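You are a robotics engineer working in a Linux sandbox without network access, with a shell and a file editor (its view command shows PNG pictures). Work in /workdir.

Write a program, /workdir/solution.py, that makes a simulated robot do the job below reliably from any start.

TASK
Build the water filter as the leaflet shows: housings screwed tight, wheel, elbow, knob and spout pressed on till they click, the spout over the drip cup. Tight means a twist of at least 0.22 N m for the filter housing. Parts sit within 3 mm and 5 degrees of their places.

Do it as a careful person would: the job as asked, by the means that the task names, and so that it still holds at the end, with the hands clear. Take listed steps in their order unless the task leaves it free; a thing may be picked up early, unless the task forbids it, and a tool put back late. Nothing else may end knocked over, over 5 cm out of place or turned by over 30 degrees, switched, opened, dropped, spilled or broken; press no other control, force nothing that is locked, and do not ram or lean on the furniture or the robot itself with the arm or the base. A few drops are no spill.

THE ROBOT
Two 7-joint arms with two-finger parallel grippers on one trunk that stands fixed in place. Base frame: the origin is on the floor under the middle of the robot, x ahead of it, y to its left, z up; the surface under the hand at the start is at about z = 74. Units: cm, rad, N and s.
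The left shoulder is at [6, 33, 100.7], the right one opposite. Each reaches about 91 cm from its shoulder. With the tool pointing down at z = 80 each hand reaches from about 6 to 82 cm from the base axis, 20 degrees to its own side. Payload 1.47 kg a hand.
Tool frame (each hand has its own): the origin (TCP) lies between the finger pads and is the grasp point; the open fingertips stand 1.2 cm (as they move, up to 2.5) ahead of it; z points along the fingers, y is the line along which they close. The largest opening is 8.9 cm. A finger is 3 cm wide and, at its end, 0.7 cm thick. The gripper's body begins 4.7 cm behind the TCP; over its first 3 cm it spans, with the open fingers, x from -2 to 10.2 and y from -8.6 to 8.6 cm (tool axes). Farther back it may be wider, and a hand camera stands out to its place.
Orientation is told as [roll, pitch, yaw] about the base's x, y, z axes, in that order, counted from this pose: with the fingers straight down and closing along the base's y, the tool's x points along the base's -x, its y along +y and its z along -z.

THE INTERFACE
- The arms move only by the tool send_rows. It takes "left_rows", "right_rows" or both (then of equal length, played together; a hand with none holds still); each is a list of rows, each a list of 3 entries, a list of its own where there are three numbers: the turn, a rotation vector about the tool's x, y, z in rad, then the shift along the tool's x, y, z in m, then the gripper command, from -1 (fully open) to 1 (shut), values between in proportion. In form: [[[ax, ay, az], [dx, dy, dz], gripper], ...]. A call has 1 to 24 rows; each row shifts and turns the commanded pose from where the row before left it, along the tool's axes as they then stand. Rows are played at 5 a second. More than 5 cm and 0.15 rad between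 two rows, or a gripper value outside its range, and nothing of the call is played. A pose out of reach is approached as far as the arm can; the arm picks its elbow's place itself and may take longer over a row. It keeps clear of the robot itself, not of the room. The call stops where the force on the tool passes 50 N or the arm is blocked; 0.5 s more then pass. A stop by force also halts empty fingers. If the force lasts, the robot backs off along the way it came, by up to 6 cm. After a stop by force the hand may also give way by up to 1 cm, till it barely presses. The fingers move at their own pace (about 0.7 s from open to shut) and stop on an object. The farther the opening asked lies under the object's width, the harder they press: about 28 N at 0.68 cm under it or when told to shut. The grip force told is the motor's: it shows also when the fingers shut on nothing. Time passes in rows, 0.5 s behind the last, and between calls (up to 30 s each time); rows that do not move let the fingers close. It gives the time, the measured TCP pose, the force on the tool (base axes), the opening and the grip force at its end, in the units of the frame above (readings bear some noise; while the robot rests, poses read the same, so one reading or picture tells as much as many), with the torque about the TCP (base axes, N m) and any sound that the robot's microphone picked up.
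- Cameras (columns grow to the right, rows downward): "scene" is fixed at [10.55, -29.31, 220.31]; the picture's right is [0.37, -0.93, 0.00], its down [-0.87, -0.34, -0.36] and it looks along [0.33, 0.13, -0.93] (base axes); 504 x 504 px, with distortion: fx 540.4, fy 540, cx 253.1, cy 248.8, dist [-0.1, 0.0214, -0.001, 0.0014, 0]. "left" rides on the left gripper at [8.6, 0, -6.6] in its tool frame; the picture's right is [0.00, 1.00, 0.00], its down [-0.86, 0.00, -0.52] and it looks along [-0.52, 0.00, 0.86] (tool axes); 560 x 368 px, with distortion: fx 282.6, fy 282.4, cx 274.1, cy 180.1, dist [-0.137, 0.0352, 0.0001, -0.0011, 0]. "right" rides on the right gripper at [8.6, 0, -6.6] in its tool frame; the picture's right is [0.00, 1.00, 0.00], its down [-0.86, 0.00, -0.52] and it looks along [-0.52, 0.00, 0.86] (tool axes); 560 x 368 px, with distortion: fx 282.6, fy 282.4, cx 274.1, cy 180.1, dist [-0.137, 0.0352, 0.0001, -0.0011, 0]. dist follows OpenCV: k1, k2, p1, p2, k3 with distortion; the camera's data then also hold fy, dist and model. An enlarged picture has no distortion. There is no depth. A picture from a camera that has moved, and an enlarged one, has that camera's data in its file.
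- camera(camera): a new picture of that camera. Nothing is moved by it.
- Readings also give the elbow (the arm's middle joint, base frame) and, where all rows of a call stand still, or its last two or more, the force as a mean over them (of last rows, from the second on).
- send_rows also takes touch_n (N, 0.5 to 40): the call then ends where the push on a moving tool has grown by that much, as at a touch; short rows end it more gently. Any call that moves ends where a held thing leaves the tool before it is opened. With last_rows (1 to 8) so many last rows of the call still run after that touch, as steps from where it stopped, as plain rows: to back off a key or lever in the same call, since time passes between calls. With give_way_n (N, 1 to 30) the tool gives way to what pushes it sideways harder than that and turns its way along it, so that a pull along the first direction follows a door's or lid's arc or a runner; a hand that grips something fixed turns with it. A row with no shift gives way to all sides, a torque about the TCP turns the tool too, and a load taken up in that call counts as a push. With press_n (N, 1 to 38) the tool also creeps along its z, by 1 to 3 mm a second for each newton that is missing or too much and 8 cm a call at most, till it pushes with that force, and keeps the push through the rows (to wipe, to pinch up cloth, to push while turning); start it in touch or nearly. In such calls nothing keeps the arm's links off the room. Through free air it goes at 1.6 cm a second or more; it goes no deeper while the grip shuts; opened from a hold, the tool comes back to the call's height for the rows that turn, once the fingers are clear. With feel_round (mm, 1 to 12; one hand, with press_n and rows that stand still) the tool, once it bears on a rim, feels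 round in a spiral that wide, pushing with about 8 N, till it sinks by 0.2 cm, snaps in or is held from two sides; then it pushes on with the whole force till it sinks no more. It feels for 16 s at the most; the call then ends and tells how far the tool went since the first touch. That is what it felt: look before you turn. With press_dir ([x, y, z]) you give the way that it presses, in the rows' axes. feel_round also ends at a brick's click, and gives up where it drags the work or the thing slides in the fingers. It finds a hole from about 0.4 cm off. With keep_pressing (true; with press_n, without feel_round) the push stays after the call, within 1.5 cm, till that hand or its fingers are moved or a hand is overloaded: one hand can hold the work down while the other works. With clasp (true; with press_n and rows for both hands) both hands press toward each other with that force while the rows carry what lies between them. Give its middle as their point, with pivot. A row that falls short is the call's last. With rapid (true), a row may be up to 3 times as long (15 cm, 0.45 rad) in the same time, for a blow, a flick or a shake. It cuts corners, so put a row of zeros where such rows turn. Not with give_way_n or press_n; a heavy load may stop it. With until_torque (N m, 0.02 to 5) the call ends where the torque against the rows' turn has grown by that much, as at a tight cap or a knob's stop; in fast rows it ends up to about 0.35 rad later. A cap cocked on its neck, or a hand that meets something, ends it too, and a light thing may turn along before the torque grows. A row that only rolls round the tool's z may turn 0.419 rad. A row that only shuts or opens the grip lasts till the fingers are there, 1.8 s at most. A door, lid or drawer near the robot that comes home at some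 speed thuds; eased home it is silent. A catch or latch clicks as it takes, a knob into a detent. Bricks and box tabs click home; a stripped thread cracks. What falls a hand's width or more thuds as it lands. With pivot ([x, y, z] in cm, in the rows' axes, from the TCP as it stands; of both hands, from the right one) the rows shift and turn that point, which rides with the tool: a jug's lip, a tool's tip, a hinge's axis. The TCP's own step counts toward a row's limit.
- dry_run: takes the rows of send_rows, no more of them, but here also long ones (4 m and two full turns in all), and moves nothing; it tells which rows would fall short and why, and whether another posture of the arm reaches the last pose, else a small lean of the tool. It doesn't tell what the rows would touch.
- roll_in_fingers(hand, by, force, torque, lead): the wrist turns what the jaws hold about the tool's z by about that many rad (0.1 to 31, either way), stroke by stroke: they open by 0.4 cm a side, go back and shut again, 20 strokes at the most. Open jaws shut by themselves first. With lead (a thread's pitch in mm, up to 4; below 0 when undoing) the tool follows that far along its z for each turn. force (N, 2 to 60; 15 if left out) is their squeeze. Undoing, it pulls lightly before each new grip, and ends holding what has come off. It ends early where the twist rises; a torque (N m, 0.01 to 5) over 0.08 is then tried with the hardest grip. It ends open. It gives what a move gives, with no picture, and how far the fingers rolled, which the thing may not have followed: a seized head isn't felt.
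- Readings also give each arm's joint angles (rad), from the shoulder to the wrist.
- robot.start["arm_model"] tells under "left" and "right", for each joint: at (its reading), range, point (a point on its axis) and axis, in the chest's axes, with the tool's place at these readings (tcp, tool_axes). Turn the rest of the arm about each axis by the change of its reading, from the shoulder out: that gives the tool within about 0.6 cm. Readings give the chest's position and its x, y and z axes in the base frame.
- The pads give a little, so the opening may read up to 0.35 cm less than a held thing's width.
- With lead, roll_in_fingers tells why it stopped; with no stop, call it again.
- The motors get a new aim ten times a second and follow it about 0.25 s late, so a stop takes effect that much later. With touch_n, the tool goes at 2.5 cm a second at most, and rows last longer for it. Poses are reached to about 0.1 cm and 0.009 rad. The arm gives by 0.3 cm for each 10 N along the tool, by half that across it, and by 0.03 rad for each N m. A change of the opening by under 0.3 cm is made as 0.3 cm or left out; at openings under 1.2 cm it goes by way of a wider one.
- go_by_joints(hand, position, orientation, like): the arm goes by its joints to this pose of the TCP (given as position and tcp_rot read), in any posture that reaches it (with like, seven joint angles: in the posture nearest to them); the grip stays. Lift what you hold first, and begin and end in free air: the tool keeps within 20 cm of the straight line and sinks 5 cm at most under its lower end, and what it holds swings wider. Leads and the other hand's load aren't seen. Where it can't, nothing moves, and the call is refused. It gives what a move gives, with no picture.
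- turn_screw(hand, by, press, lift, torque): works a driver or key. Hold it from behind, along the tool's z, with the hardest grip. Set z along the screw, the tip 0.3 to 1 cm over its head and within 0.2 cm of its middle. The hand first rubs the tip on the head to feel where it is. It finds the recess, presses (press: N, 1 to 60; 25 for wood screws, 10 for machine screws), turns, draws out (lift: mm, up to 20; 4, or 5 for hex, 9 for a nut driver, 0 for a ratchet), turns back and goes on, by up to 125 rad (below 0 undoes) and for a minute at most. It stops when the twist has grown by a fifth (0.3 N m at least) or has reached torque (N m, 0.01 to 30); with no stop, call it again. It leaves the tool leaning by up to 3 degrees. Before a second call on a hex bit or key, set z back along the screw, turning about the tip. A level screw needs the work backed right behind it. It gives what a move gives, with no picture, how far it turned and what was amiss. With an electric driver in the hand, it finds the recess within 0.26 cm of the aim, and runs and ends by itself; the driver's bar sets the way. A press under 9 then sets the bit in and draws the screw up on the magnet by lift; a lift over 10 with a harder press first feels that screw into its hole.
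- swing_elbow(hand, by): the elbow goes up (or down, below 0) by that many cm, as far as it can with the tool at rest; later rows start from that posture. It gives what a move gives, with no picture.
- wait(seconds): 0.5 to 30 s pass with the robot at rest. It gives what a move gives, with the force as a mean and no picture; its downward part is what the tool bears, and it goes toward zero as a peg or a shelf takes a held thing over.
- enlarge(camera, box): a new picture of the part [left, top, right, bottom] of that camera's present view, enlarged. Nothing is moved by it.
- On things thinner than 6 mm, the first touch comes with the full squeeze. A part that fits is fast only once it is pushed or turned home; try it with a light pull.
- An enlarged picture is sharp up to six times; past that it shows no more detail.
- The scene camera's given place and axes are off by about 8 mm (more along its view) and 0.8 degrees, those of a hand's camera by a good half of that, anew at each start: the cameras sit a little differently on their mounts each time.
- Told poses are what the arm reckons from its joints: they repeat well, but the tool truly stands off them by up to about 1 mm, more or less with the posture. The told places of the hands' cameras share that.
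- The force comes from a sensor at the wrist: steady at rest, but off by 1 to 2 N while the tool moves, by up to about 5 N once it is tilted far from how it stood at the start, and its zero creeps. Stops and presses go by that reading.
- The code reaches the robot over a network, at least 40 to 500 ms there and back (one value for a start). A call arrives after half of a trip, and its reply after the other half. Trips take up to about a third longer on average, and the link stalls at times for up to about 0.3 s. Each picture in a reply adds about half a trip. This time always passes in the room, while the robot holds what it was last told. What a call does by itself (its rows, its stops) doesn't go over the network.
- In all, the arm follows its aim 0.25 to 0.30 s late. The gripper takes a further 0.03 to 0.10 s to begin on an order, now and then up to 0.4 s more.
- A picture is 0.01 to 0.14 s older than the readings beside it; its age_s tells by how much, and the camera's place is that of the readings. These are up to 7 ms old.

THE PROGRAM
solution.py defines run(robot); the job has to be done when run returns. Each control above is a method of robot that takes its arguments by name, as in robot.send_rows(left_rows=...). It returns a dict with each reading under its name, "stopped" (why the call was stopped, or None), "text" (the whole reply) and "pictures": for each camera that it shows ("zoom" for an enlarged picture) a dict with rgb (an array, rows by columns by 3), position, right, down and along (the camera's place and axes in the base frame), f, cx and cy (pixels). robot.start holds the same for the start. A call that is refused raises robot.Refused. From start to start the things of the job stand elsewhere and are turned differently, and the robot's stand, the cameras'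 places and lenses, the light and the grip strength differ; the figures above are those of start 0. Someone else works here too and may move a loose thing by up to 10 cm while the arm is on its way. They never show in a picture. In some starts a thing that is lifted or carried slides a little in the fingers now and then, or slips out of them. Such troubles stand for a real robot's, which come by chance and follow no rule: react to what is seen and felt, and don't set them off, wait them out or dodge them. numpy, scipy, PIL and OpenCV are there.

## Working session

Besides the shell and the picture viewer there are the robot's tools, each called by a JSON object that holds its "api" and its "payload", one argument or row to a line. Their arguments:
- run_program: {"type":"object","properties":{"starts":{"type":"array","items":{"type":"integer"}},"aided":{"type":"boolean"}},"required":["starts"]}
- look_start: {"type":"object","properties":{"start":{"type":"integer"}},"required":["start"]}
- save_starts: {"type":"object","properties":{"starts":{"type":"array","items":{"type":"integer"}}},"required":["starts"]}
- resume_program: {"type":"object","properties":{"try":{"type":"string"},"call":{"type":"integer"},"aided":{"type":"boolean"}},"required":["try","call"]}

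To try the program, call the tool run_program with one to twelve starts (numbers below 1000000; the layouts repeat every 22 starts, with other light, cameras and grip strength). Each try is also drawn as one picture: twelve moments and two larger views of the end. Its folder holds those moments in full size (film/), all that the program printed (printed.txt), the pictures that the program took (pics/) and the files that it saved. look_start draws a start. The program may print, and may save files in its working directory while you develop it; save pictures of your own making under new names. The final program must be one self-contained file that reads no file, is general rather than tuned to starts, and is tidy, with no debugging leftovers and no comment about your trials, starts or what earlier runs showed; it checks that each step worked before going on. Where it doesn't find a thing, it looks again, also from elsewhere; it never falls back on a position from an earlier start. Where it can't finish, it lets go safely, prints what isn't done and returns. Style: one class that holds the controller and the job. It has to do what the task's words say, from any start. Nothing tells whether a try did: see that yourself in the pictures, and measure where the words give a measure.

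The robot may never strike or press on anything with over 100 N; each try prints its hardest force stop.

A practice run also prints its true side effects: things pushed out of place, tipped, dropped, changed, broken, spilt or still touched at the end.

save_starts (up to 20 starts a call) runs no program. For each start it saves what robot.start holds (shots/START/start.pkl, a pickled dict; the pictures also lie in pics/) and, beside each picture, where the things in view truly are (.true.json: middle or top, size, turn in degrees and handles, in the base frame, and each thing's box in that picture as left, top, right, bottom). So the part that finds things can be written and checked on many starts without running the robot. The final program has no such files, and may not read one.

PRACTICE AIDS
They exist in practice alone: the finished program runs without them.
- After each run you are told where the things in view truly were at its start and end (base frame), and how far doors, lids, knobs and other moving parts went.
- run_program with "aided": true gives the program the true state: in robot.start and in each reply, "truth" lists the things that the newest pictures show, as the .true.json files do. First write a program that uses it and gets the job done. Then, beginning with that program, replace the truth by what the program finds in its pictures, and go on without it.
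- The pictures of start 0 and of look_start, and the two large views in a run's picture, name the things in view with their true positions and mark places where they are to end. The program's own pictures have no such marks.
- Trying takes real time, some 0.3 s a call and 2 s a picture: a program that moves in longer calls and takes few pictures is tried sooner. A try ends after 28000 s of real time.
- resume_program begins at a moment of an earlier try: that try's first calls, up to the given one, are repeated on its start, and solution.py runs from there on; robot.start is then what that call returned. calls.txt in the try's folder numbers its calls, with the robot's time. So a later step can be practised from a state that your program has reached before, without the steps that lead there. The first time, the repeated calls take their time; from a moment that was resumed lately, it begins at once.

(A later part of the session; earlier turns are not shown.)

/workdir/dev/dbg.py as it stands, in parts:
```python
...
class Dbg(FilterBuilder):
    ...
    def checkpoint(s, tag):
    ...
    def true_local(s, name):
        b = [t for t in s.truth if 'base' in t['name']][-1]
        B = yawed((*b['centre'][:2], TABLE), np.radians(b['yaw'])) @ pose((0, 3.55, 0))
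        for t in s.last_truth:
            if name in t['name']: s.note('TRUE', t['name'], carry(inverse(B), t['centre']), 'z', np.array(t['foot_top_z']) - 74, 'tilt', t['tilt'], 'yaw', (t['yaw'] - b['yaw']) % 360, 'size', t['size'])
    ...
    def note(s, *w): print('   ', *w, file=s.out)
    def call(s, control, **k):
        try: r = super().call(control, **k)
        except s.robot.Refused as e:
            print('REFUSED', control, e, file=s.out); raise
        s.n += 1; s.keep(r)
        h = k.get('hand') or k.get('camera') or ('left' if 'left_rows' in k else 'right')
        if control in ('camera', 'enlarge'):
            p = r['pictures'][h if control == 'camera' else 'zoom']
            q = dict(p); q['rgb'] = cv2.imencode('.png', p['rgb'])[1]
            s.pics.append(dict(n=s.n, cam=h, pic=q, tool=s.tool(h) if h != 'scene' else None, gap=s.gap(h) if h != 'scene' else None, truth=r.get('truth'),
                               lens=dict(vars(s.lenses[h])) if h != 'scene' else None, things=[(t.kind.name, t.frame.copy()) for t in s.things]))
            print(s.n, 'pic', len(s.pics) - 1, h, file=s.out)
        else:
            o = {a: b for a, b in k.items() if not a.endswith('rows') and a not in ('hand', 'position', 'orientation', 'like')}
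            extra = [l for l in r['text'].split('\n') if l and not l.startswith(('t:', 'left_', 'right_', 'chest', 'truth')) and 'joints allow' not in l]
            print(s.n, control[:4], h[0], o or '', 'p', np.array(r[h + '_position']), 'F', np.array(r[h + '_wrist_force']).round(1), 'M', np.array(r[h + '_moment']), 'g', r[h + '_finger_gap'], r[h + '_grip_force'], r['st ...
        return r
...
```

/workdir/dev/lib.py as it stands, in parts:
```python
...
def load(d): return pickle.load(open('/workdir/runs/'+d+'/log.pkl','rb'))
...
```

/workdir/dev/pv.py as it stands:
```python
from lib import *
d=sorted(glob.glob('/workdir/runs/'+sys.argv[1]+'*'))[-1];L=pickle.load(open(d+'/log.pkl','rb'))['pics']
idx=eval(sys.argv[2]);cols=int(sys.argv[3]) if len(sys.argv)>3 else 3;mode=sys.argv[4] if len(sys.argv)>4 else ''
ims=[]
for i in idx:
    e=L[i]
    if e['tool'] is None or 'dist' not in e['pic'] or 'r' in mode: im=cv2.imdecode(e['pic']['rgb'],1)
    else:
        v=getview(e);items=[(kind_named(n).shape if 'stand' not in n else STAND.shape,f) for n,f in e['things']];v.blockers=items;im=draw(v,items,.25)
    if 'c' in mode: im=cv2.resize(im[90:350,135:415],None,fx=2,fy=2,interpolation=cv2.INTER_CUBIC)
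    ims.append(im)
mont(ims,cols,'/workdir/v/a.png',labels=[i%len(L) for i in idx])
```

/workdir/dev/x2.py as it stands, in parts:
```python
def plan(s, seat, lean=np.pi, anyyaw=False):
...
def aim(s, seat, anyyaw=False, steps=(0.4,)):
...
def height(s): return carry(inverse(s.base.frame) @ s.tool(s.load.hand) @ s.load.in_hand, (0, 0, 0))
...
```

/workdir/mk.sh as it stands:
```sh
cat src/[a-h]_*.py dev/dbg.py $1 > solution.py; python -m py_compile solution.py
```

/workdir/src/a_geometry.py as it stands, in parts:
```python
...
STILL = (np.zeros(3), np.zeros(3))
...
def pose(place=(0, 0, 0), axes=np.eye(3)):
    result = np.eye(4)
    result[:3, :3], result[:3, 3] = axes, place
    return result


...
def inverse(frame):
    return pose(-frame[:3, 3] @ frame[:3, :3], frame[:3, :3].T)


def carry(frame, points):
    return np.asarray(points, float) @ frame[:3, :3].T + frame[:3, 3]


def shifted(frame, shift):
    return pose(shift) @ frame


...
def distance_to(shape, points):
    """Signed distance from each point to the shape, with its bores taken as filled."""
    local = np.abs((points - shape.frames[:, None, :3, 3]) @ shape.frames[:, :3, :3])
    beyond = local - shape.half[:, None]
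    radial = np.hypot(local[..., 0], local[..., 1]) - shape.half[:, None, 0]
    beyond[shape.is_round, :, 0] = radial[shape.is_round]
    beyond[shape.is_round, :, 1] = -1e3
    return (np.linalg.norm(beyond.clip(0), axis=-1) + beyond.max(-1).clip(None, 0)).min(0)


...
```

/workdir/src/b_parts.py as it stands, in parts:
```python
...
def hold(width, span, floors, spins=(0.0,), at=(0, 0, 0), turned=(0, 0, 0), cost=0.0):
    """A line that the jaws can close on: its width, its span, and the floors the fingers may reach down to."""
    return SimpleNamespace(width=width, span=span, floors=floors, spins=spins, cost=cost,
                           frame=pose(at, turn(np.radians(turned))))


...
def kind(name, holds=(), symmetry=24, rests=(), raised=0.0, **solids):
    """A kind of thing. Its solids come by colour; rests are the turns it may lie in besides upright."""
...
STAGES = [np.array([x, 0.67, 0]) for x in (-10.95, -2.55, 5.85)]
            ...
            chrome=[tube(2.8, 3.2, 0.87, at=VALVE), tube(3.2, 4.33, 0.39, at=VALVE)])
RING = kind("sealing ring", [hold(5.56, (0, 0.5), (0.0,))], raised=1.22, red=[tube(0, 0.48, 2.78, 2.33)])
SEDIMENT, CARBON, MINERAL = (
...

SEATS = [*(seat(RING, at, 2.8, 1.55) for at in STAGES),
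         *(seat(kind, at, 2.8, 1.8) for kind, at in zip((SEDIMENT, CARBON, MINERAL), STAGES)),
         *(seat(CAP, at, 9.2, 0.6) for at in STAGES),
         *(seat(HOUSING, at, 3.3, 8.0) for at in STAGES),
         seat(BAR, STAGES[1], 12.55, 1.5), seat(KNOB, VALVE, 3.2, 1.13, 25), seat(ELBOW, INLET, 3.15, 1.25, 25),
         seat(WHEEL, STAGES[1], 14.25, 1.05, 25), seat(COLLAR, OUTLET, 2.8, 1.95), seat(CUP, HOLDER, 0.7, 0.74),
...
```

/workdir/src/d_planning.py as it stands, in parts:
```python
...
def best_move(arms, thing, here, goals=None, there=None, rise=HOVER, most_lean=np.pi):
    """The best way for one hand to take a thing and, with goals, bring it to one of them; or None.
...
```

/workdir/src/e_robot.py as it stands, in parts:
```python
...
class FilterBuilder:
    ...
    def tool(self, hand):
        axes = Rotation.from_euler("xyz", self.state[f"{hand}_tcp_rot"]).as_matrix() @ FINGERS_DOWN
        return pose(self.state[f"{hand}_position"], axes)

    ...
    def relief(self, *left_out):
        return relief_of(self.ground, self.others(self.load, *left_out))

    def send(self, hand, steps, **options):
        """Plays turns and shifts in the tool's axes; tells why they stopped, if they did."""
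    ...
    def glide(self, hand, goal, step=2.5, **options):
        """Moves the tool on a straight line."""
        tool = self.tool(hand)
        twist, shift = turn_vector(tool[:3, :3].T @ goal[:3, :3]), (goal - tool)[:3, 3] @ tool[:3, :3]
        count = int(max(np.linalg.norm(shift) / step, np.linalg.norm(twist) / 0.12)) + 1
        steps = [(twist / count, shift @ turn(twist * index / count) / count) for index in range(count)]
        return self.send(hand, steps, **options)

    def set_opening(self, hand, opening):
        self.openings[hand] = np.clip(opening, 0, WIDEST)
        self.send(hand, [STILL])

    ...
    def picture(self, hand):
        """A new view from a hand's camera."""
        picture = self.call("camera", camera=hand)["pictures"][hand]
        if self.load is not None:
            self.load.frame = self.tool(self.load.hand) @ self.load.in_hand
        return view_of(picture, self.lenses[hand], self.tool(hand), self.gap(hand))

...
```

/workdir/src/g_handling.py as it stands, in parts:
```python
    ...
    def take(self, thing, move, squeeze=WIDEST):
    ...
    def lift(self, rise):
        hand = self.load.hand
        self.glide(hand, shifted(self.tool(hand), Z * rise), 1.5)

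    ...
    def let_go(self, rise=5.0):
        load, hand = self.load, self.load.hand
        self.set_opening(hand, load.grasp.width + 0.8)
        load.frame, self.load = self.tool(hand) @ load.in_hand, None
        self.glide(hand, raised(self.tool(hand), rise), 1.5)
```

```bash
cd /workdir; python - <<'E'
p='src/a_geometry.py';s=open(p).read()
s=s.replace('''    """Signed distance from each point to the shape, with its bores taken as filled."""''','''    """Signed distance from each point to the shape."""''')
s=s.replace('''    radial = np.hypot(local[..., 0], local[..., 1]) - shape.half[:, None, 0]
''','''    radial = np.hypot(local[..., 0], local[..., 1])
    radial = np.maximum(radial - shape.half[:, None, 0], np.where(shape.bore > 0, shape.bore, -1e3)[:, None] - radial)
''')
open(p,'w').write(s)
p='src/b_parts.py';s=open(p).read()
s=s.replace('[hold(5.56, (0, 0.5), (0.0,))]','[hold(1.04, (0.08, 0.5), (0.08,), (0, np.pi), Y * 2.26)]')
s=s.replace('seat(RING, at, 2.8, 1.55)','seat(RING, at, 4.4, 0.2)')
open(p,'w').write(s)
E
cat dev/xl.py > dev/x2.py; cat >> dev/x2.py <<'E'
def main(s):
    for seat, off in zip(SEATS[:3], (0, 0.1, -0.15)):
        t, m = plan(s, seat); h = m.hand
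        s.take(t, m); s.lift(3); s.picture(h)
        goal = aim(s, seat, steps=(0.1,))
        s.glide(h, goal @ pose(X * off), .3); s.picture(h); s.true_local('ring')
        s.set_opening(h, 1.8); s.picture(h)
        s.let_go(); t.seat = seat; t.frame = s.base.frame @ shifted(seat.frame, -1.6 * Z); s.picture(h); s.true_local('ring')
    s.glide('right', s.tool('right'))
    s.checkpoint('rings')
E
sh mk.sh dev/x2.py
```

```text
(no output)
```

{"api": "resume_program", "payload": {
  "try": "runs/014_start27",
  "call": 36,
  "aided": true
}}

```text
start 27: the program ran to its end; ended at 164 s after 61 calls; force stops 0; side effects: none; picture: runs/017_start27/film.png
truly, at the start (base frame, cm): water filter base middle [48.1, 0.7, 76.4], turned 176.0 degrees; sealing ring middle [55.5, 31.5, 75.4], turned 90.0 degrees; sediment cartridge middle [41.5, 26.2, 77.5], turned -103.0 degrees; cartridge cap middle [47.4, -17.8, 75.1], turned -156.0 degrees; sealing ring middle [55.5, 24.0, 75.4], turned 90.0 degrees; carbon cartridge middle [46.8, 17.0, 77.5], turned 91.0 degrees; cartridge cap middle [52.0, -32.7, 75.1], turned -168.0 degrees; sealing ring middle [55.5, 16.5, 75.4], turned 90.0 degrees; mineral cartridge middle [62.9, 21.1, 77.5], turned 116.0 degrees; cartridge cap middle [64.0, -21.5, 75.1], turned 43.0 degrees; top bar middle [73.4, -5.8, 75.4], turned -92.0 degrees; spout collar middle [35.4, -34.8, 75.0], turned 66.0 degrees; drip cup middle [85.1, -33.4, 75.1], turned -178.0 degrees; drip grid middle [63.0, -37.2, 75.3], turned -55.0 degrees; filter housing middle [66.7, 33.7, 76.7], turned -96.0 degrees; filter housing middle [89.0, 29.1, 76.7], turned -88.0 degrees
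truly, at the end (base frame, cm): water filter base middle [48.1, 0.7, 76.4], turned 176.0 degrees; sealing ring middle [50.2, -3.6, 77.0], turned -93.0 degrees; sediment cartridge middle [41.5, 26.2, 77.5], turned -103.0 degrees; cartridge cap middle [47.4, -17.8, 75.1], turned -156.0 degrees; sealing ring middle [58.7, -4.1, 77.0], turned -94.0 degrees; carbon cartridge middle [46.8, 17.0, 77.5], turned 91.0 degrees; cartridge cap middle [52.0, -32.7, 75.1], turned -168.0 degrees; sealing ring middle [42.1, -3.1, 77.0], turned -96.0 degrees; mineral cartridge middle [62.9, 21.1, 77.5], turned 116.0 degrees; cartridge cap middle [64.0, -21.5, 75.1], turned 43.0 degrees; top bar middle [73.4, -5.8, 75.4], turned -92.0 degrees; spout collar middle [35.4, -34.8, 75.0], turned 66.0 degrees; drip cup middle [85.1, -33.4, 75.1], turned -178.0 degrees; drip grid middle [63.0, -37.2, 75.3], turned -55.0 degrees; filter housing middle [66.7, 33.7, 76.7], turned -96.0 degrees; filter housing middle [89.0, 29.1, 76.7], turned -88.0 degrees
```

```bash
cd /workdir; grep -v -e route -e go_b -e 'z \[1.2' runs/017*/out.txt | cut -c1-130 | tail -85; cd dev; python pv.py 017 "[1,4,6,11,12,13,18,19,20]" 3 rc
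```

```text
42 send l {'touch_n': 5} p [53.27 24.51 77.84] F [-0.1  0.   0. ] M [-0.01 -0.02  0.  ] g 3.37 0.1  
43 send l  p [53.27 24.57 77.79] F [0.  0.1 0. ] M [-0.01 -0.01 -0.01] g 0.99 23.0  
44 send l  p [53.27 24.52 80.78] F [-0.1  0.4 -0.1] M [-0.06 -0.01  0.  ] g 0.99 22.7  
45 pic 1 left
    bring [0.02]
48 pic 2 left
    refit base [-0.02  0.03  0.  ] 0.69
    load [0.03 0.01 0.01] 0.009350008248112563 0.55
49 send l  p [60.82 -4.7  81.31] F [-0.2  0.1 -0.3] M [-0.02 -0.03  0.01] g 0.99 22.5  
50 pic 3 left
    refit base [-0.03 -0.08  0.  ] 0.68
    load [-0.04  0.01  0.04] 0.02454600422795993 0.55
    off [-0.04 -0.09 -0.29]
51 send l  p [60.82 -4.72 81.  ] F [0.1 0.1 0. ] M [0. 0. 0.] g 0.99 23.3  
52 pic 4 left
    TRUE sealing ring [-10.71   0.51   4.8 ] z [4.3 5.2] tilt 2 yaw 90.0 size [5.5, 5.5, 0.5]
53 send l  p [60.79 -4.74 81.03] F [-0.1  0.3  0.1] M [-0.03 -0.03  0.  ] g 1.8 0.0  
54 pic 5 left
55 send l  p [60.78 -4.74 81.03] F [-0.3  0.3 -0.1] M [-0.04 -0.04  0.  ] g 1.8 0.1  
56 send l  p [60.77 -4.75 86.08] F [-0.2  0.2  0.1] M [-0.02 -0.03 -0.01] g 1.8 0.0  
57 pic 6 left
    TRUE sealing ring [-10.91   0.5    3.  ] z [2.8 3.3] tilt 0 yaw 90.0 size [5.5, 5.5, 0.5]
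    PLAN sealing ring left 0.1 lean 0.0 w 1.04
58 send l  p [60.77 -4.76 86.06] F [-0.1  0.3  0.1] M [-0.03 -0.02  0.  ] g 3.4 0.2  
60 pic 7 left
    refit sealing ring [-0.22  0.3   0.  ] 0.9
61 send l  p [53.88 33.18 81.25] F [-0.1  0.2  0.4] M [-0.03 -0.02  0.  ] g 3.4 0.1  
62 send l {'touch_n': 5} p [53.83 33.14 77.78] F [-0.1  0.1  0.1] M [-0.02 -0.01  0.  ] g 3.4 0.1  
63 send l  p [53.81 33.17 77.76] F [-0.1  0.2  0.1] M [-0.03 -0.01  0.  ] g 0.95 23.6  
64 send l  p [53.78 33.15 80.81] F [-0.3  0.4 -0.2] M [-0.06 -0.04  0.  ] g 0.95 22.5  
65 pic 8 left
    bring [0.]
68 pic 9 left
    refit base [0.16 0.04 0.  ] 0.7
    load [ 0.04  0.01 -0.03] 0.002596569301206503 0.64
69 send l  p [51.89 -5.28 81.19] F [-0.3  0.5 -0.3] M [-0.06 -0.04 -0.01] g 0.95 23.0  
70 pic 10 left
    refit base [ 0.06 -0.    0.  ] 0.68
    load [-0.02 -0.02 -0.1 ] -0.01288243422727836 0.79
    off [ 0.07 -0.01 -0.37]
71 send l  p [52.04 -5.29 80.85] F [0.  0.  0.6] M [-0.05  0.02  0.  ] g 0.95 22.5  
72 pic 11 left
    TRUE sealing ring [-2.69  0.57  4.6 ] z [4.4 4.9] tilt 0 yaw 89.0 size [5.5, 5.5, 0.5]
    TRUE sealing ring [-10.91   0.5    3.  ] z [2.8 3.3] tilt 0 yaw 90.0 size [5.5, 5.5, 0.5]
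73 send l  p [52.04 -5.26 80.85] F [-0.2  0.5  0.8] M [0.   0.01 0.  ] g 1.8 0.4  
74 pic 12 left
75 send l  p [52.04 -5.27 80.86] F [-0.1  0.4  0.3] M [-0.02 -0.01  0.  ] g 1.77 0.3  
76 send l  p [52.   -5.29 85.86] F [0.1 0.1 0. ] M [ 0.    0.01 -0.01] g 1.77 0.1  
77 pic 13 left
    TRUE sealing ring [-2.39  0.59  3.  ] z [2.8 3.3] tilt 0 yaw 91.0 size [5.5, 5.5, 0.5]
    TRUE sealing ring [-10.91   0.5    3.  ] z [2.8 3.3] tilt 0 yaw 90.0 size [5.5, 5.5, 0.5]
    PLAN sealing ring left 0.1 lean 0.0 w 1.04
78 send l  p [52.01 -5.3  85.84] F [-0.1  0.3  0. ] M [-0.04 -0.02 -0.01] g 3.37 0.1  
80 pic 14 left
    refit sealing ring [-0.05  0.16  0.  ] 0.88
81 send l  p [54.98 18.78 81.33] F [0.1 0.3 0.2] M [-0.04  0.    0.  ] g 3.37 0.0  
82 send l {'touch_n': 5} p [54.9  18.75 77.8 ] F [-0.1  0.1  0.1] M [-0.01 -0.02  0.  ] g 3.37 0.0  
83 send l  p [54.89 18.75 77.8 ] F [-0.2  0.2  0.1] M [-0.02 -0.03  0.  ] g 0.99 22.8  
84 send l  p [54.86 18.67 80.78] F [-0.2  0.3  0.1] M [-0.05 -0.03  0.  ] g 0.99 22.7  
85 pic 15 left
    bring [0.02]
87 pic 16 left
    refit base [-0.01 -0.1   0.  ] 0.78
    load [ 0.02  0.   -0.1 ] -0.019791510629341716 0.64
88 send l  p [42.47 -5.33 81.14] F [-0.1  0.   0. ] M [ 0.   -0.02 -0.01] g 0.99 22.9  
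89 pic 17 left
    refit base [0.01 0.01 0.  ] 0.8
    load [ 0.04 -0.01 -0.09] -0.005118561989955388 0.81
    off [-0.01  0.01 -0.35]
90 send l  p [42.3  -5.41 80.93] F [-0.9  1.   3.6] M [ 0.02  0.07 -0.01] g 0.99 23.3  
91 pic 18 left
    TRUE sealing ring [-2.39  0.59  3.  ] z [2.8 3.3] tilt 0 yaw 91.0 size [5.5, 5.5, 0.5]
    TRUE sealing ring [-10.91   0.5    3.  ] z [2.8 3.3] tilt 0 yaw 90.0 size [5.5, 5.5, 0.5]
    TRUE sealing ring [5.91 0.77 4.6 ] z [4.3 5. ] tilt 2 yaw 90.0 size [5.5, 5.5, 0.5]
92 send l  p [42.3  -5.39 80.94] F [-0.4  0.3  0.4] M [-0.04 -0.04  0.  ] g 1.8 0.0  
93 pic 19 left
94 send l  p [42.3  -5.4  80.94] F [-0.2  0.3  0.3] M [-0.03 -0.01  0.  ] g 1.8 0.0  
95 send l  p [42.25 -5.33 85.8 ] F [-0.1  0.3 -0.1] M [-0.04 -0.01 -0.01] g 1.8 0.0  
96 pic 20 left
    TRUE sealing ring [-2.39  0.59  3.  ] z [2.8 3.3] tilt 0 yaw 91.0 size [5.5, 5.5, 0.5]
    TRUE sealing ring [-10.91   0.5    3.  ] z [2.8 3.3] tilt 0 yaw 90.0 size [5.5, 5.5, 0.5]
    TRUE sealing ring [5.72 0.66 3.  ] z [2.8 3.3] tilt 0 yaw 88.0 size [5.5, 5.5, 0.5]
97 send r  p [ 36.24 -29.99 104.84] F [-0.4 -0.2  0.2] M [ 0.03 -0.07  0.  ] g 8.87 0.2  
    CHECKPOINT rings call 97 t 163.7
    real 41 s, cpu 3 s, sim 164 s
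```

View /workdir/v/a.png

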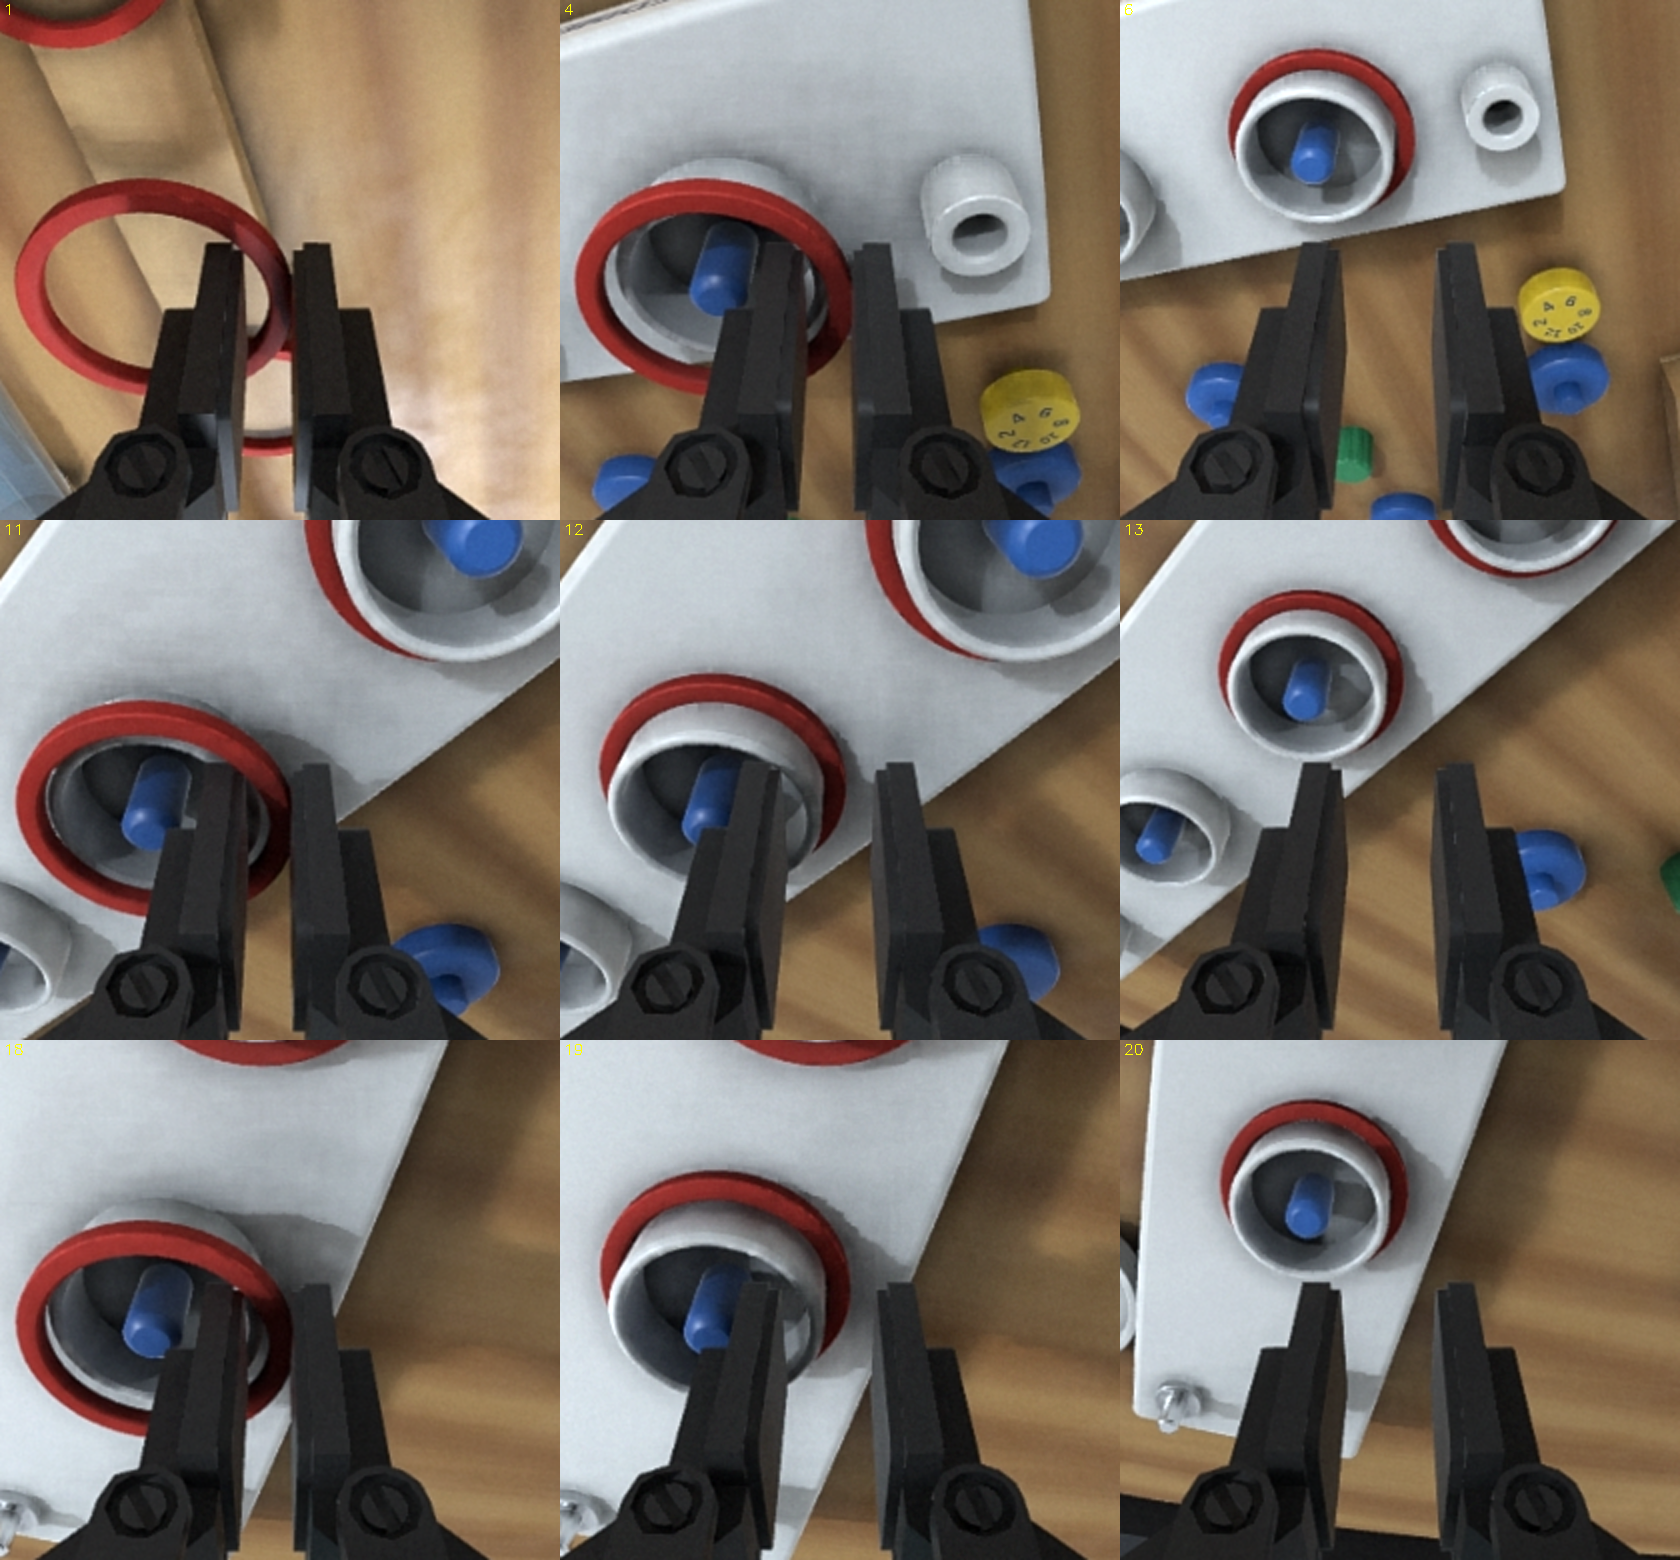

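```bash
cd /workdir; cat >> dev/xl.py <<'E'
def down(s, goal, extra=.6, n=5):
    h = s.load.hand
    r = s.glide(h, shifted(goal, -Z * extra), .15, touch_n=n); s.note('height', height(s)); return r
def way(s): return (-Z @ s.tool(s.load.hand)[:3, :3]).tolist()
def feel(s, n=10, mm=3):
    s.send(s.load.hand, [STILL] * 3, press_n=n, feel_round=mm, press_dir=way(s)); s.note('height', height(s))
def press(s, n=10, rows=6):
    s.send(s.load.hand, [STILL] * rows, press_n=n, press_dir=way(s)); s.note('height', height(s))
def done(s, seat, name):
    t = s.load; h = t.hand
    s.picture(h); s.let_go(); t.seat = seat; s.picture(h); s.true_local(name)
def ck(s, tag):
    s.send('right', [STILL]); s.checkpoint(tag)
E
cat dev/xl.py > dev/x2.py; cat >> dev/x2.py <<'E'
def main(s):
    for seat, off in zip(SEATS[3:9], (0, 0.12, -0.25, 0, 0.12, -.25)):
        t, m = plan(s, seat); h = m.hand
        s.take(t, m); s.lift(3)
        goal = aim(s, seat, steps=(0.5,)) @ pose(X * off)
        s.glide(h, shifted(goal, Z * (seat.depth + .4)))
        down(s, goal)
        if height(s)[2] > seat.frame[2, 3] + .3: s.picture(h); feel(s)
        else: press(s, 12)
        done(s, seat, seat.kind.name)
    ck(s, 'caps')
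E
sh mk.sh dev/x2.py
```

```text
(no output)
```

{"api": "resume_program", "payload": {
  "try": "runs/017_start27",
  "call": 61,
  "aided": true
}}

```text
start 27: the program ran to its end; ended at 127 s after 9 calls; force stops 0; side effects: none; picture: runs/018_start27/film.png
truly, at the start (base frame, cm): water filter base middle [48.1, 0.7, 76.4], turned 176.0 degrees; sealing ring middle [55.5, 31.5, 75.4], turned 90.0 degrees; sediment cartridge middle [41.5, 26.2, 77.5], turned -103.0 degrees; cartridge cap middle [47.4, -17.8, 75.1], turned -156.0 degrees; sealing ring middle [55.5, 24.0, 75.4], turned 90.0 degrees; carbon cartridge middle [46.8, 17.0, 77.5], turned 91.0 degrees; cartridge cap middle [52.0, -32.7, 75.1], turned -168.0 degrees; sealing ring middle [55.5, 16.5, 75.4], turned 90.0 degrees; mineral cartridge middle [62.9, 21.1, 77.5], turned 116.0 degrees; cartridge cap middle [64.0, -21.5, 75.1], turned 43.0 degrees; top bar middle [73.4, -5.8, 75.4], turned -92.0 degrees; spout collar middle [35.4, -34.8, 75.0], turned 66.0 degrees; drip cup middle [85.1, -33.4, 75.1], turned -178.0 degrees; drip grid middle [63.0, -37.2, 75.3], turned -55.0 degrees; filter housing middle [66.7, 33.7, 76.7], turned -96.0 degrees; filter housing middle [89.0, 29.1, 76.7], turned -88.0 degrees
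truly, at the end (base frame, cm): water filter base middle [48.1, 0.7, 76.4], turned 176.0 degrees; sealing ring middle [55.5, 31.5, 75.4], turned 90.0 degrees; sediment cartridge middle [48.2, 20.6, 75.8], turned -130.0 degrees; cartridge cap middle [47.4, -17.8, 75.1], turned -156.0 degrees; sealing ring middle [58.7, -4.1, 77.0], turned -94.0 degrees; carbon cartridge middle [46.8, 17.0, 77.5], turned 91.0 degrees; cartridge cap middle [52.0, -32.7, 75.1], turned -168.0 degrees; sealing ring middle [55.5, 16.5, 75.4], turned 90.0 degrees; mineral cartridge middle [62.9, 21.1, 77.5], turned 116.0 degrees; cartridge cap middle [64.0, -21.5, 75.1], turned 43.0 degrees; top bar middle [73.4, -5.8, 75.4], turned -92.0 degrees; spout collar middle [35.4, -34.8, 75.0], turned 66.0 degrees; drip cup middle [85.1, -33.4, 75.1], turned -178.0 degrees; drip grid middle [63.0, -37.2, 75.3], turned -55.0 degrees; filter housing middle [66.7, 33.7, 76.7], turned -96.0 degrees; filter housing middle [89.0, 29.1, 76.7], turned -88.0 degrees
^^^^^^^^^^^^^^^^^^^
  File "solution.py", line 1334, in aim
    local = local[s.bring_over(s.base.frame @ local, seat.depth + 2.5)]
                  ~~~~~~~~~~~~^^^^^^^^^^^^^^^^^^^^^^^^^^^^^^^^^^^^^^^^
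  File "solution.py", line 1242, in bring_over
    self.travel(load.hand, joints[0])
    ~~~~~~~~~~~^^^^^^^^^^^^^^^^^^^^^^
  File "solution.py", line 1066, in travel
    self.follow(hand, joints, tool)
    ~~~~~~~~~~~^^^^^^^^^^^^^^^^^^^^
  File "solution.py", line 1086, in follow
    raise Failure(f"the {hand} arm was stopped on its way")
<run_path>.Failure: the left arm was stopped on its way
```

```bash
cd /workdir; cat > dev/o.sh <<'E'
grep -v -e route -e go_b -e 'z \[1.2' -e 'bring' -e '^[0-9]* send .  p.* g [0-9.]* [0-9.]*  $' /workdir/runs/$1*/out.txt | cut -c1-${2:-260}
E
head -3 runs/018*/out.txt; sh dev/o.sh 018; tail -3 runs/017*/calls.txt | cut -c1-100
```

```text
    restored /workdir/ck/51_-4_84_36_-30_105_128.gz 54_33_81_36_-30_105_112
    PLAN sediment cartridge left 0.1 lean 0.0 w 3.56
77 send l  p [53.87 33.16 81.25] F [0.1 0.3 0.3] M [-0.04  0.02  0.  ] g 5.98 0.0  
    restored /workdir/ck/51_-4_84_36_-30_105_128.gz 54_33_81_36_-30_105_112
    PLAN sediment cartridge left 0.1 lean 0.0 w 3.56
79 pic 0 left
    refit sediment cartridge [ 0.01 -0.11  0.  ] 0.92
81 send l {'touch_n': 5} p [41.48 26.36 80.84] F [0.4 0.3 0. ] M [-0.01  0.03 -0.02] g 5.98 0.0  
Traceback (most recent call last):
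  File "solution.py", line 1319, in run
    try: main(s)
         ~~~~^^^
  File "solution.py", line 1359, in main
    goal = aim(s, seat, steps=(0.5,)) @ pose(X * off)
           ~~~^^^^^^^^^^^^^^^^^^^^^^^
  File "solution.py", line 1334, in aim
    self.travel(load.hand, joints[0])
    ~~~~~~~~~~~^^^^^^^^^^^^^^^^^^^^^^
  File "solution.py", line 1066, in travel
    self.follow(hand, joints, tool)
    ~~~~~~~~~~~^^^^^^^^^^^^^^^^^^^^
  File "solution.py", line 1086, in follow
    raise Failure(f"the {hand} arm was stopped on its way")
<run_path>.Failure: the left arm was stopped on its way
    real 6 s, cpu 1 s, sim 126 s
95 162.2 s send_rows
96 162.5 s camera
97 163.7 s send_rows
```

```bash
cd /workdir; head -16 runs/018*/out.txt | cut -c1-260
```

```text
    restored /workdir/ck/51_-4_84_36_-30_105_128.gz 54_33_81_36_-30_105_112
    PLAN sediment cartridge left 0.1 lean 0.0 w 3.56
77 send l  p [53.87 33.16 81.25] F [0.1 0.3 0.3] M [-0.04  0.02  0.  ] g 5.98 0.0  
    route left [45, 56, 57]
78 go_b l  p [41.38 26.47 87.79] F [ 0.2  0.2 -0.1] M [-0.03  0.02  0.  ] g 5.98 0.2  
79 pic 0 left
    refit sediment cartridge [ 0.01 -0.11  0.  ] 0.92
80 send l  p [41.35 26.32 84.37] F [-0.1  0.   0.3] M [-0.01 -0.02 -0.01] g 5.98 0.1  
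81 send l {'touch_n': 5} p [41.48 26.36 80.84] F [0.4 0.3 0. ] M [-0.01  0.03 -0.02] g 5.98 0.0  
82 send l  p [41.47 26.32 80.86] F [0.1 0.1 0.3] M [ 0.    0.01 -0.01] g 3.6 23.0  
83 send l  p [41.42 26.33 83.8 ] F [-0.4  0.3 -0.4] M [-0.03 -0.05 -0.01] g 3.6 22.5  
    bring [0.01]
    route left [120, 123, 127]
84 go_b l  p [41.41 26.36 89.78] F [0. 0. 0.] M [ 0.   -0.01  0.  ] g 3.6 22.7  
85 go_b l  p [43.04 25.08 90.46] F [0.  0.3 0. ] M [-0.04  0.    0.01] g 0.0 18.7 stopped (left hand): the held thing left the tool; the commanded pose is now the measured one heard: thud stopped (left hand): the held thing left the tool; the commanded pose is
Traceback (most recent call last):
```

{"api": "resume_program", "payload": {
  "try": "runs/017_start27",
  "call": 97,
  "aided": true
}}

```text
start 27: the program ran to its end; ended at 365 s after 118 calls; force stops 0; side effects: none; picture: runs/019_start27/film.png
truly, at the start (base frame, cm): water filter base middle [48.1, 0.7, 76.4], turned 176.0 degrees; sealing ring middle [55.5, 31.5, 75.4], turned 90.0 degrees; sediment cartridge middle [41.5, 26.2, 77.5], turned -103.0 degrees; cartridge cap middle [47.4, -17.8, 75.1], turned -156.0 degrees; sealing ring middle [55.5, 24.0, 75.4], turned 90.0 degrees; carbon cartridge middle [46.8, 17.0, 77.5], turned 91.0 degrees; cartridge cap middle [52.0, -32.7, 75.1], turned -168.0 degrees; sealing ring middle [55.5, 16.5, 75.4], turned 90.0 degrees; mineral cartridge middle [62.9, 21.1, 77.5], turned 116.0 degrees; cartridge cap middle [64.0, -21.5, 75.1], turned 43.0 degrees; top bar middle [73.4, -5.8, 75.4], turned -92.0 degrees; spout collar middle [35.4, -34.8, 75.0], turned 66.0 degrees; drip cup middle [85.1, -33.4, 75.1], turned -178.0 degrees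; drip grid middle [63.0, -37.2, 75.3], turned -55.0 degrees; filter housing middle [66.7, 33.7, 76.7], turned -96.0 degrees; filter housing middle [89.0, 29.1, 76.7], turned -88.0 degrees
truly, at the end (base frame, cm): water filter base middle [48.1, 0.7, 76.4], turned 176.0 degrees; sealing ring middle [50.2, -3.6, 77.0], turned -93.0 degrees; sediment cartridge middle [58.6, -4.1, 80.3], turned 73.0 degrees; cartridge cap middle [50.4, -3.6, 84.1], turned 19.0 degrees; sealing ring middle [58.7, -4.1, 77.0], turned -94.0 degrees; carbon cartridge middle [50.3, -3.6, 80.3], turned -87.0 degrees; cartridge cap middle [58.6, -4.1, 84.1], turned 8.0 degrees; sealing ring middle [45.9, 0.1, 77.0], turned -122.0 degrees; mineral cartridge middle [42.0, -3.1, 80.3], turned -65.0 degrees; cartridge cap middle [42.0, -3.1, 84.1], turned -141.0 degrees; top bar middle [73.4, -5.8, 75.4], turned -92.0 degrees; spout collar middle [35.4, -34.8, 75.0], turned 66.0 degrees; drip cup middle [85.1, -33.4, 75.1], turned -178.0 degrees; drip grid middle [63.0, -37.2, 75.3], turned -55.0 degrees; filter housing middle [66.7, 33.7, 76.7], turned -96.0 degrees; filter housing middle [89.0, 29.1, 76.7], turned -88.0 degrees
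```

```bash
cd /workdir; sh dev/o.sh 019
```

```text
    restored /workdir/ck/42_-5_86_36_-30_105_164.gz 44_-3_85_36_-30_105_163
    PLAN sediment cartridge left 0.1 lean 0.0 w 3.56
100 pic 0 left
    refit sediment cartridge [ 0.03 -0.1   0.  ] 0.92
102 send l {'touch_n': 5} p [41.42 26.36 80.86] F [-0.3  0.5  0.2] M [-0.07 -0.05  0.01] g 6.05 0.0  
107 pic 1 left
    refit base [-0.17  0.07  0.  ] 0.81
    load [ 0.05  0.01 -0.02] 0.006106533845351987 0.56
109 pic 2 left
    refit base [ 0.   -0.01  0.  ] 0.81
    load [0.1  0.03 0.01] 0.00876750184028679 0.64
    off [-0.1  -0.02 -2.45]
111 send l {'touch_n': 5} p [58.74 -4.1  83.69] F [0.  0.4 0.7] M [-0.05 -0.02 -0.01] g 3.6 22.8 stopped in row 17 (left hand): the force on the tool changed by as much as was asked; the commanded pose now lies on the row's line, as far along as the tool got s
    height [-10.98   0.67   2.81]
112 send l {'press_n': 12, 'press_dir': [0.01399954267114851, 0.0029997015052449865, 0.9998975020450235]} p [58.73 -4.12 83.68] F [-5.5  3.8 12. ] M [ 0.18  0.13 -0.01] g 3.6 22.9  
    height [-11.     0.67   2.8 ]
113 pic 3 left
116 pic 4 left
    TRUE sediment cartridge [-10.82   0.61   6.3 ] z [2.8 9.8] tilt 0 yaw 257.0 size [3.5, 3.5, 7.0]
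    PLAN carbon cartridge left 0.1 lean 0.0 w 3.56
119 pic 5 left
    refit carbon cartridge [-0.05  0.12  0.  ] 0.87
121 send l {'touch_n': 5} p [46.82 17.08 80.87] F [-0.1  0.3  0.2] M [-0.04 -0.01  0.  ] g 5.98 0.1  
125 pic 6 left
    refit base [-0.02 -0.04  0.  ] 0.81
    load [-0.08  0.05 -0.04] -0.009728892277296605 0.87
127 pic 7 left
    refit base [ 0.1  -0.01  0.  ] 0.8
    load [ 0.14 -0.01 -0.04] 0.0026177664363716256 0.84
    off [-0.05 -0.05 -2.4 ]
129 send l {'touch_n': 5} p [50.35 -3.57 83.66] F [-0.6  0.5  0.5] M [-0.06  0.06 -0.01] g 3.57 22.4 stopped in row 18 (left hand): the force on the tool changed by as much as was asked; the commanded pose now lies on the row's line, as far along as the tool g
    height [-2.64  0.61  2.88]
130 send l {'press_n': 12, 'press_dir': [-0.011999712002073594, 0.0019998546684909238, 0.999926001008661]} p [50.38 -3.59 83.66] F [-5.6  4.7 12.1] M [0.1 0.2 0. ] g 3.57 21.5  
    height [-2.67  0.63  2.88]
131 pic 8 left
134 pic 9 left
    TRUE carbon cartridge [-2.59  0.58  6.3 ] z [2.8 9.8] tilt 0 yaw 96.0 size [3.5, 3.5, 7.0]
    PLAN mineral cartridge left 0.1 lean 0.0 w 3.56
137 pic 10 left
    refit mineral cartridge [0.14 0.09 0.  ] 0.72
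139 send l {'touch_n': 5} p [62.89 21.1  80.75] F [-0.1  0.1  0.4] M [-0.02 -0.01  0.  ] g 5.98 0.1  
144 pic 11 left
    refit base [0.06 0.03 0.  ] 0.83
    load [ 0.01  0.03 -0.01] 0.002893476794498838 0.79
146 pic 12 left
    refit base [0.02 0.03 0.  ] 0.84
    load [ 0.1   0.01 -0.06] -0.005534662229755142 0.82
    off [-0.07 -0.03 -2.41]
148 send l {'touch_n': 5} p [41.84 -3.12 83.67] F [1.6 0.  0.8] M [-0.04 -0.05  0.  ] g 3.54 22.7 stopped in row 18 (left hand): the force on the tool changed by as much as was asked; the commanded pose now lies on the row's line, as far along as the tool got 
    height [5.96 0.74 2.95]
149 send l {'press_n': 12, 'press_dir': [-0.013999542671148514, -0.0009999018349503312, 0.9999015016496972]} p [42.04 -3.1  83.57] F [ 1.3  3.  10.2] M [ 0.16  0.   -0.04] g 3.54 22.4  
    height [5.74 0.71 2.85]
150 pic 13 left
153 pic 14 left
    TRUE mineral cartridge [5.82 0.67 6.3 ] z [2.8 9.8] tilt 0 yaw 119.0 size [3.5, 3.5, 7.0]
    PLAN cartridge cap right 0.1 lean 0.0 w 1.38
157 pic 15 right
    refit cartridge cap [0.05 0.04 0.  ] 0.75
159 send r {'touch_n': 5} p [ 51.96 -32.62  77.58] F [-0.6  0.2  0.3] M [-0.02 -0.1   0.  ] g 3.81 0.1  
164 pic 16 right
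    refit base [-0.3   0.05  0.  ] 0.71
    load [-0.24  0.   -0.03] -0.0004445157556111784 0.62
166 pic 17 right
    refit base [-0.04  0.02  0.  ] 0.78
    load [ 0.05 -0.03  0.  ] -0.0025907224669827218 0.66
    off [-0.01  0.03 -1.2 ]
168 send r {'touch_n': 5} p [58.66 -3.98 86.75] F [-0.3  0.   0.8] M [-0.01 -0.06  0.  ] g 1.36 23.1 stopped in row 11 (right hand): the force on the tool changed by as much as was asked; the commanded pose now lies on the row's line, as far along as the tool 
    height [-11.02   0.67   9.02]
169 send r {'press_n': 12, 'press_dir': [0.003999989333341866, -0.004999939166912707, 0.9999795001367078]} p [58.71 -3.95 86.74] F [-4.4 -2.1 12.1] M [-0.06  0.1   0.  ] g 1.36 23.1  
    height [-11.07   0.62   9.01]
170 pic 18 right
173 pic 19 right
    TRUE cartridge cap [-0.59 14.95  1.1 ] z [0.  2.2] tilt 0 yaw 28.0 size [4.3, 4.3, 2.2]
    TRUE cartridge cap [-10.81   0.51  10.1 ] z [ 9.  11.2] tilt 0 yaw 192.0 size [4.3, 4.3, 2.2]
    TRUE cartridge cap [-17.41  17.49   1.1 ] z [0.  2.2] tilt 0 yaw 227.0 size [4.3, 4.3, 2.2]
    PLAN cartridge cap left 0.1 lean 0.0 w 1.38
178 pic 20 left
    refit cartridge cap [0.1 0.  0. ] 0.85
180 send l {'touch_n': 5} p [ 47.45 -17.66  77.58] F [-0.4  0.2  1.4] M [-0.01 -0.03 -0.01] g 3.77 0.1  
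185 pic 21 left
    refit base [ 0.18 -0.15  0.  ] 0.9
    load [ 0.05  0.02 -0.01] -0.0022183896423279997 0.68
187 pic 22 left
    refit base [ 0.05 -0.05  0.  ] 0.89
    load [-0.02  0.02 -0.  ] 2.9917613004901863e-05 0.69
    off [ 0.07 -0.02 -1.16]
189 send l {'touch_n': 5} p [50.45 -3.65 86.71] F [-0.5  0.1  0.9] M [ 0.   -0.06  0.  ] g 1.39 23.3 stopped in row 10 (left hand): the force on the tool changed by as much as was asked; the commanded pose now lies on the row's line, as far along as the tool g
    height [-2.65  0.65  9.03]
190 send l {'press_n': 12, 'press_dir': [0.0, 0.0, 1.0]} p [50.51 -3.7  86.69] F [-4.7  3.7 12.1] M [0.19 0.16 0.01] g 1.39 22.9  
    height [-2.71  0.69  9.01]
191 pic 23 left
194 pic 24 left
    TRUE cartridge cap [-2.59  0.58 10.1 ] z [ 9.  11.2] tilt 0 yaw 203.0 size [4.3, 4.3, 2.2]
    TRUE cartridge cap [-10.81   0.51  10.1 ] z [ 9.  11.2] tilt 0 yaw 192.0 size [4.3, 4.3, 2.2]
    TRUE cartridge cap [-17.41  17.49   1.1 ] z [0.  2.2] tilt 0 yaw 227.0 size [4.3, 4.3, 2.2]
    PLAN cartridge cap right 0.2 lean 0.0 w 1.38
198 pic 25 right
    refit cartridge cap [ 0.06 -0.06  0.  ] 0.75
200 send r {'touch_n': 5} p [ 63.94 -21.38  77.62] F [-0.7  0.2  0.4] M [-0.04 -0.13  0.  ] g 3.77 0.0  
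205 pic 26 right
    refit base [-0.02  0.14  0.  ] 0.82
    load [-0.12 -0.01 -0.01] -0.0016769571350350612 0.68
207 pic 27 right
    refit base [-0.01  0.02  0.  ] 0.8
    load [-0.03 -0.01 -0.02] -0.000748546242355569 0.62
    off [ 0.01 -0.01 -1.15]
209 send r {'touch_n': 5} p [41.86 -3.13 86.76] F [-0.8 -0.1  0.8] M [ 0.01 -0.16  0.  ] g 1.39 22.3 stopped in row 11 (right hand): the force on the tool changed by as much as was asked; the commanded pose now lies on the row's line, as far along as the tool 
    height [6.02 0.87 9.03]
210 send r {'press_n': 12, 'press_dir': [0.004999979166692707, 0.0, 0.9999875000260414]} p [42.   -3.05 86.75] F [-2.7 -2.  12. ] M [-0.03 -0.02  0.01] g 1.39 23.0  
    height [5.87 0.76 9.02]
211 pic 28 right
214 pic 29 right
    TRUE cartridge cap [-2.59  0.58 10.1 ] z [ 9.  11.2] tilt 0 yaw 203.0 size [4.3, 4.3, 2.2]
    TRUE cartridge cap [-10.81   0.51  10.1 ] z [ 9.  11.2] tilt 0 yaw 192.0 size [4.3, 4.3, 2.2]
    TRUE cartridge cap [ 5.82  0.67 10.1 ] z [ 9.  11.2] tilt 0 yaw 43.0 size [4.3, 4.3, 2.2]
    CHECKPOINT caps call 215 t 365.2
    real 122 s, cpu 6 s, sim 365 s
```

```bash
cd /workdir; sed -i 's/seat(CAP, at, 9.2, 0.6)/seat(CAP, at, 9.0, 0.8)/' src/b_parts.py
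python - <<'E'
p='/workdir/dev/dbg.py';s=open(p).read()
s=s.replace("r['stopped'] or '', ' '.join(extra)[:400]","' '.join(extra).replace('the force on the tool changed by as much as was asked','TOUCH').split('; the commanded pose')[0][:300], *[l for l in extra if l.startswith('heard')]")
s=s.replace("'orientation', 'like')}","'orientation', 'like', 'press_dir')}")
open(p,'w').write(s)
E
cat dev/xl.py > dev/x2.py; cat >> dev/x2.py <<'E'
def main(s):
    seat = SEATS[9]
    t, m = plan(s, seat); h = m.hand
    s.take(t, m); s.lift(5)
    goal = aim(s, seat, steps=(0.5,))
    s.glide(h, shifted(goal, Z * (seat.depth + .4)))
    down(s, goal)
    if height(s)[2] > seat.frame[2, 3] + 1.3: s.picture(h); feel(s)
    done(s, seat, 'housing')
    ck(s, 'housing set')
    t.frame = s.base.frame @ pose(carry(inverse(s.base.frame), t.frame[:3, 3]) * Z + STAGES[0])
    m = best_move(s.arms, t, s.relief(t), most_lean=0.01); h = m.hand
    s.take(t, m); s.picture(h); ck(s, 'housing held')
    for i in range(3):
        s.send(h, [(Z * .3, 0 * Z)] * 3, press_n=5, until_torque=.3); s.picture(h); s.true_local('housing')
E
sh mk.sh dev/x2.py
```

```text
(no output)
```

{"api": "resume_program", "payload": {
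  "try": "runs/019_start27",
  "call": 215,
  "aided": true
}}

```text
start 27: the program ran to its end; ended at 426 s after 37 calls; force stops 1, the hardest at 50 N; side effects: wf shell2 is still touched; picture: runs/020_start27/film.png
truly, at the start (base frame, cm): water filter base middle [48.1, 0.7, 76.4], turned 176.0 degrees; sealing ring middle [55.5, 31.5, 75.4], turned 90.0 degrees; sediment cartridge middle [41.5, 26.2, 77.5], turned -103.0 degrees; cartridge cap middle [47.4, -17.8, 75.1], turned -156.0 degrees; sealing ring middle [55.5, 24.0, 75.4], turned 90.0 degrees; carbon cartridge middle [46.8, 17.0, 77.5], turned 91.0 degrees; cartridge cap middle [52.0, -32.7, 75.1], turned -168.0 degrees; sealing ring middle [55.5, 16.5, 75.4], turned 90.0 degrees; mineral cartridge middle [62.9, 21.1, 77.5], turned 116.0 degrees; cartridge cap middle [64.0, -21.5, 75.1], turned 43.0 degrees; top bar middle [73.4, -5.8, 75.4], turned -92.0 degrees; spout collar middle [35.4, -34.8, 75.0], turned 66.0 degrees; drip cup middle [85.1, -33.4, 75.1], turned -178.0 degrees; drip grid middle [63.0, -37.2, 75.3], turned -55.0 degrees; filter housing middle [66.7, 33.7, 76.7], turned -96.0 degrees; filter housing middle [89.0, 29.1, 76.7], turned -88.0 degrees
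truly, at the end (base frame, cm): water filter base middle [48.1, 0.7, 76.4], turned 176.0 degrees; sealing ring middle [50.2, -3.6, 77.1], turned -93.0 degrees; sediment cartridge middle [58.6, -4.1, 80.3], turned 74.0 degrees; cartridge cap middle [50.4, -3.6, 84.1], turned 19.0 degrees; sealing ring middle [58.7, -4.1, 77.1], turned -94.0 degrees; carbon cartridge middle [50.3, -3.6, 80.3], turned -87.0 degrees; cartridge cap middle [58.6, -4.2, 84.1], turned 10.0 degrees; sealing ring middle [45.9, 0.1, 77.1], turned -122.0 degrees; mineral cartridge middle [42.0, -3.1, 80.3], turned -64.0 degrees; cartridge cap middle [42.0, -3.1, 84.1], turned -141.0 degrees; top bar middle [73.4, -5.8, 75.4], turned -92.0 degrees; spout collar middle [35.4, -34.8, 75.0], turned 66.0 degrees; drip cup middle [85.1, -33.4, 75.1], turned -178.0 degrees; drip grid middle [63.0, -37.2, 75.3], turned -55.0 degrees; filter housing middle [66.7, 33.7, 76.7], turned -96.0 degrees; filter housing middle [89.0, 29.1, 76.7], turned -88.0 degrees
```

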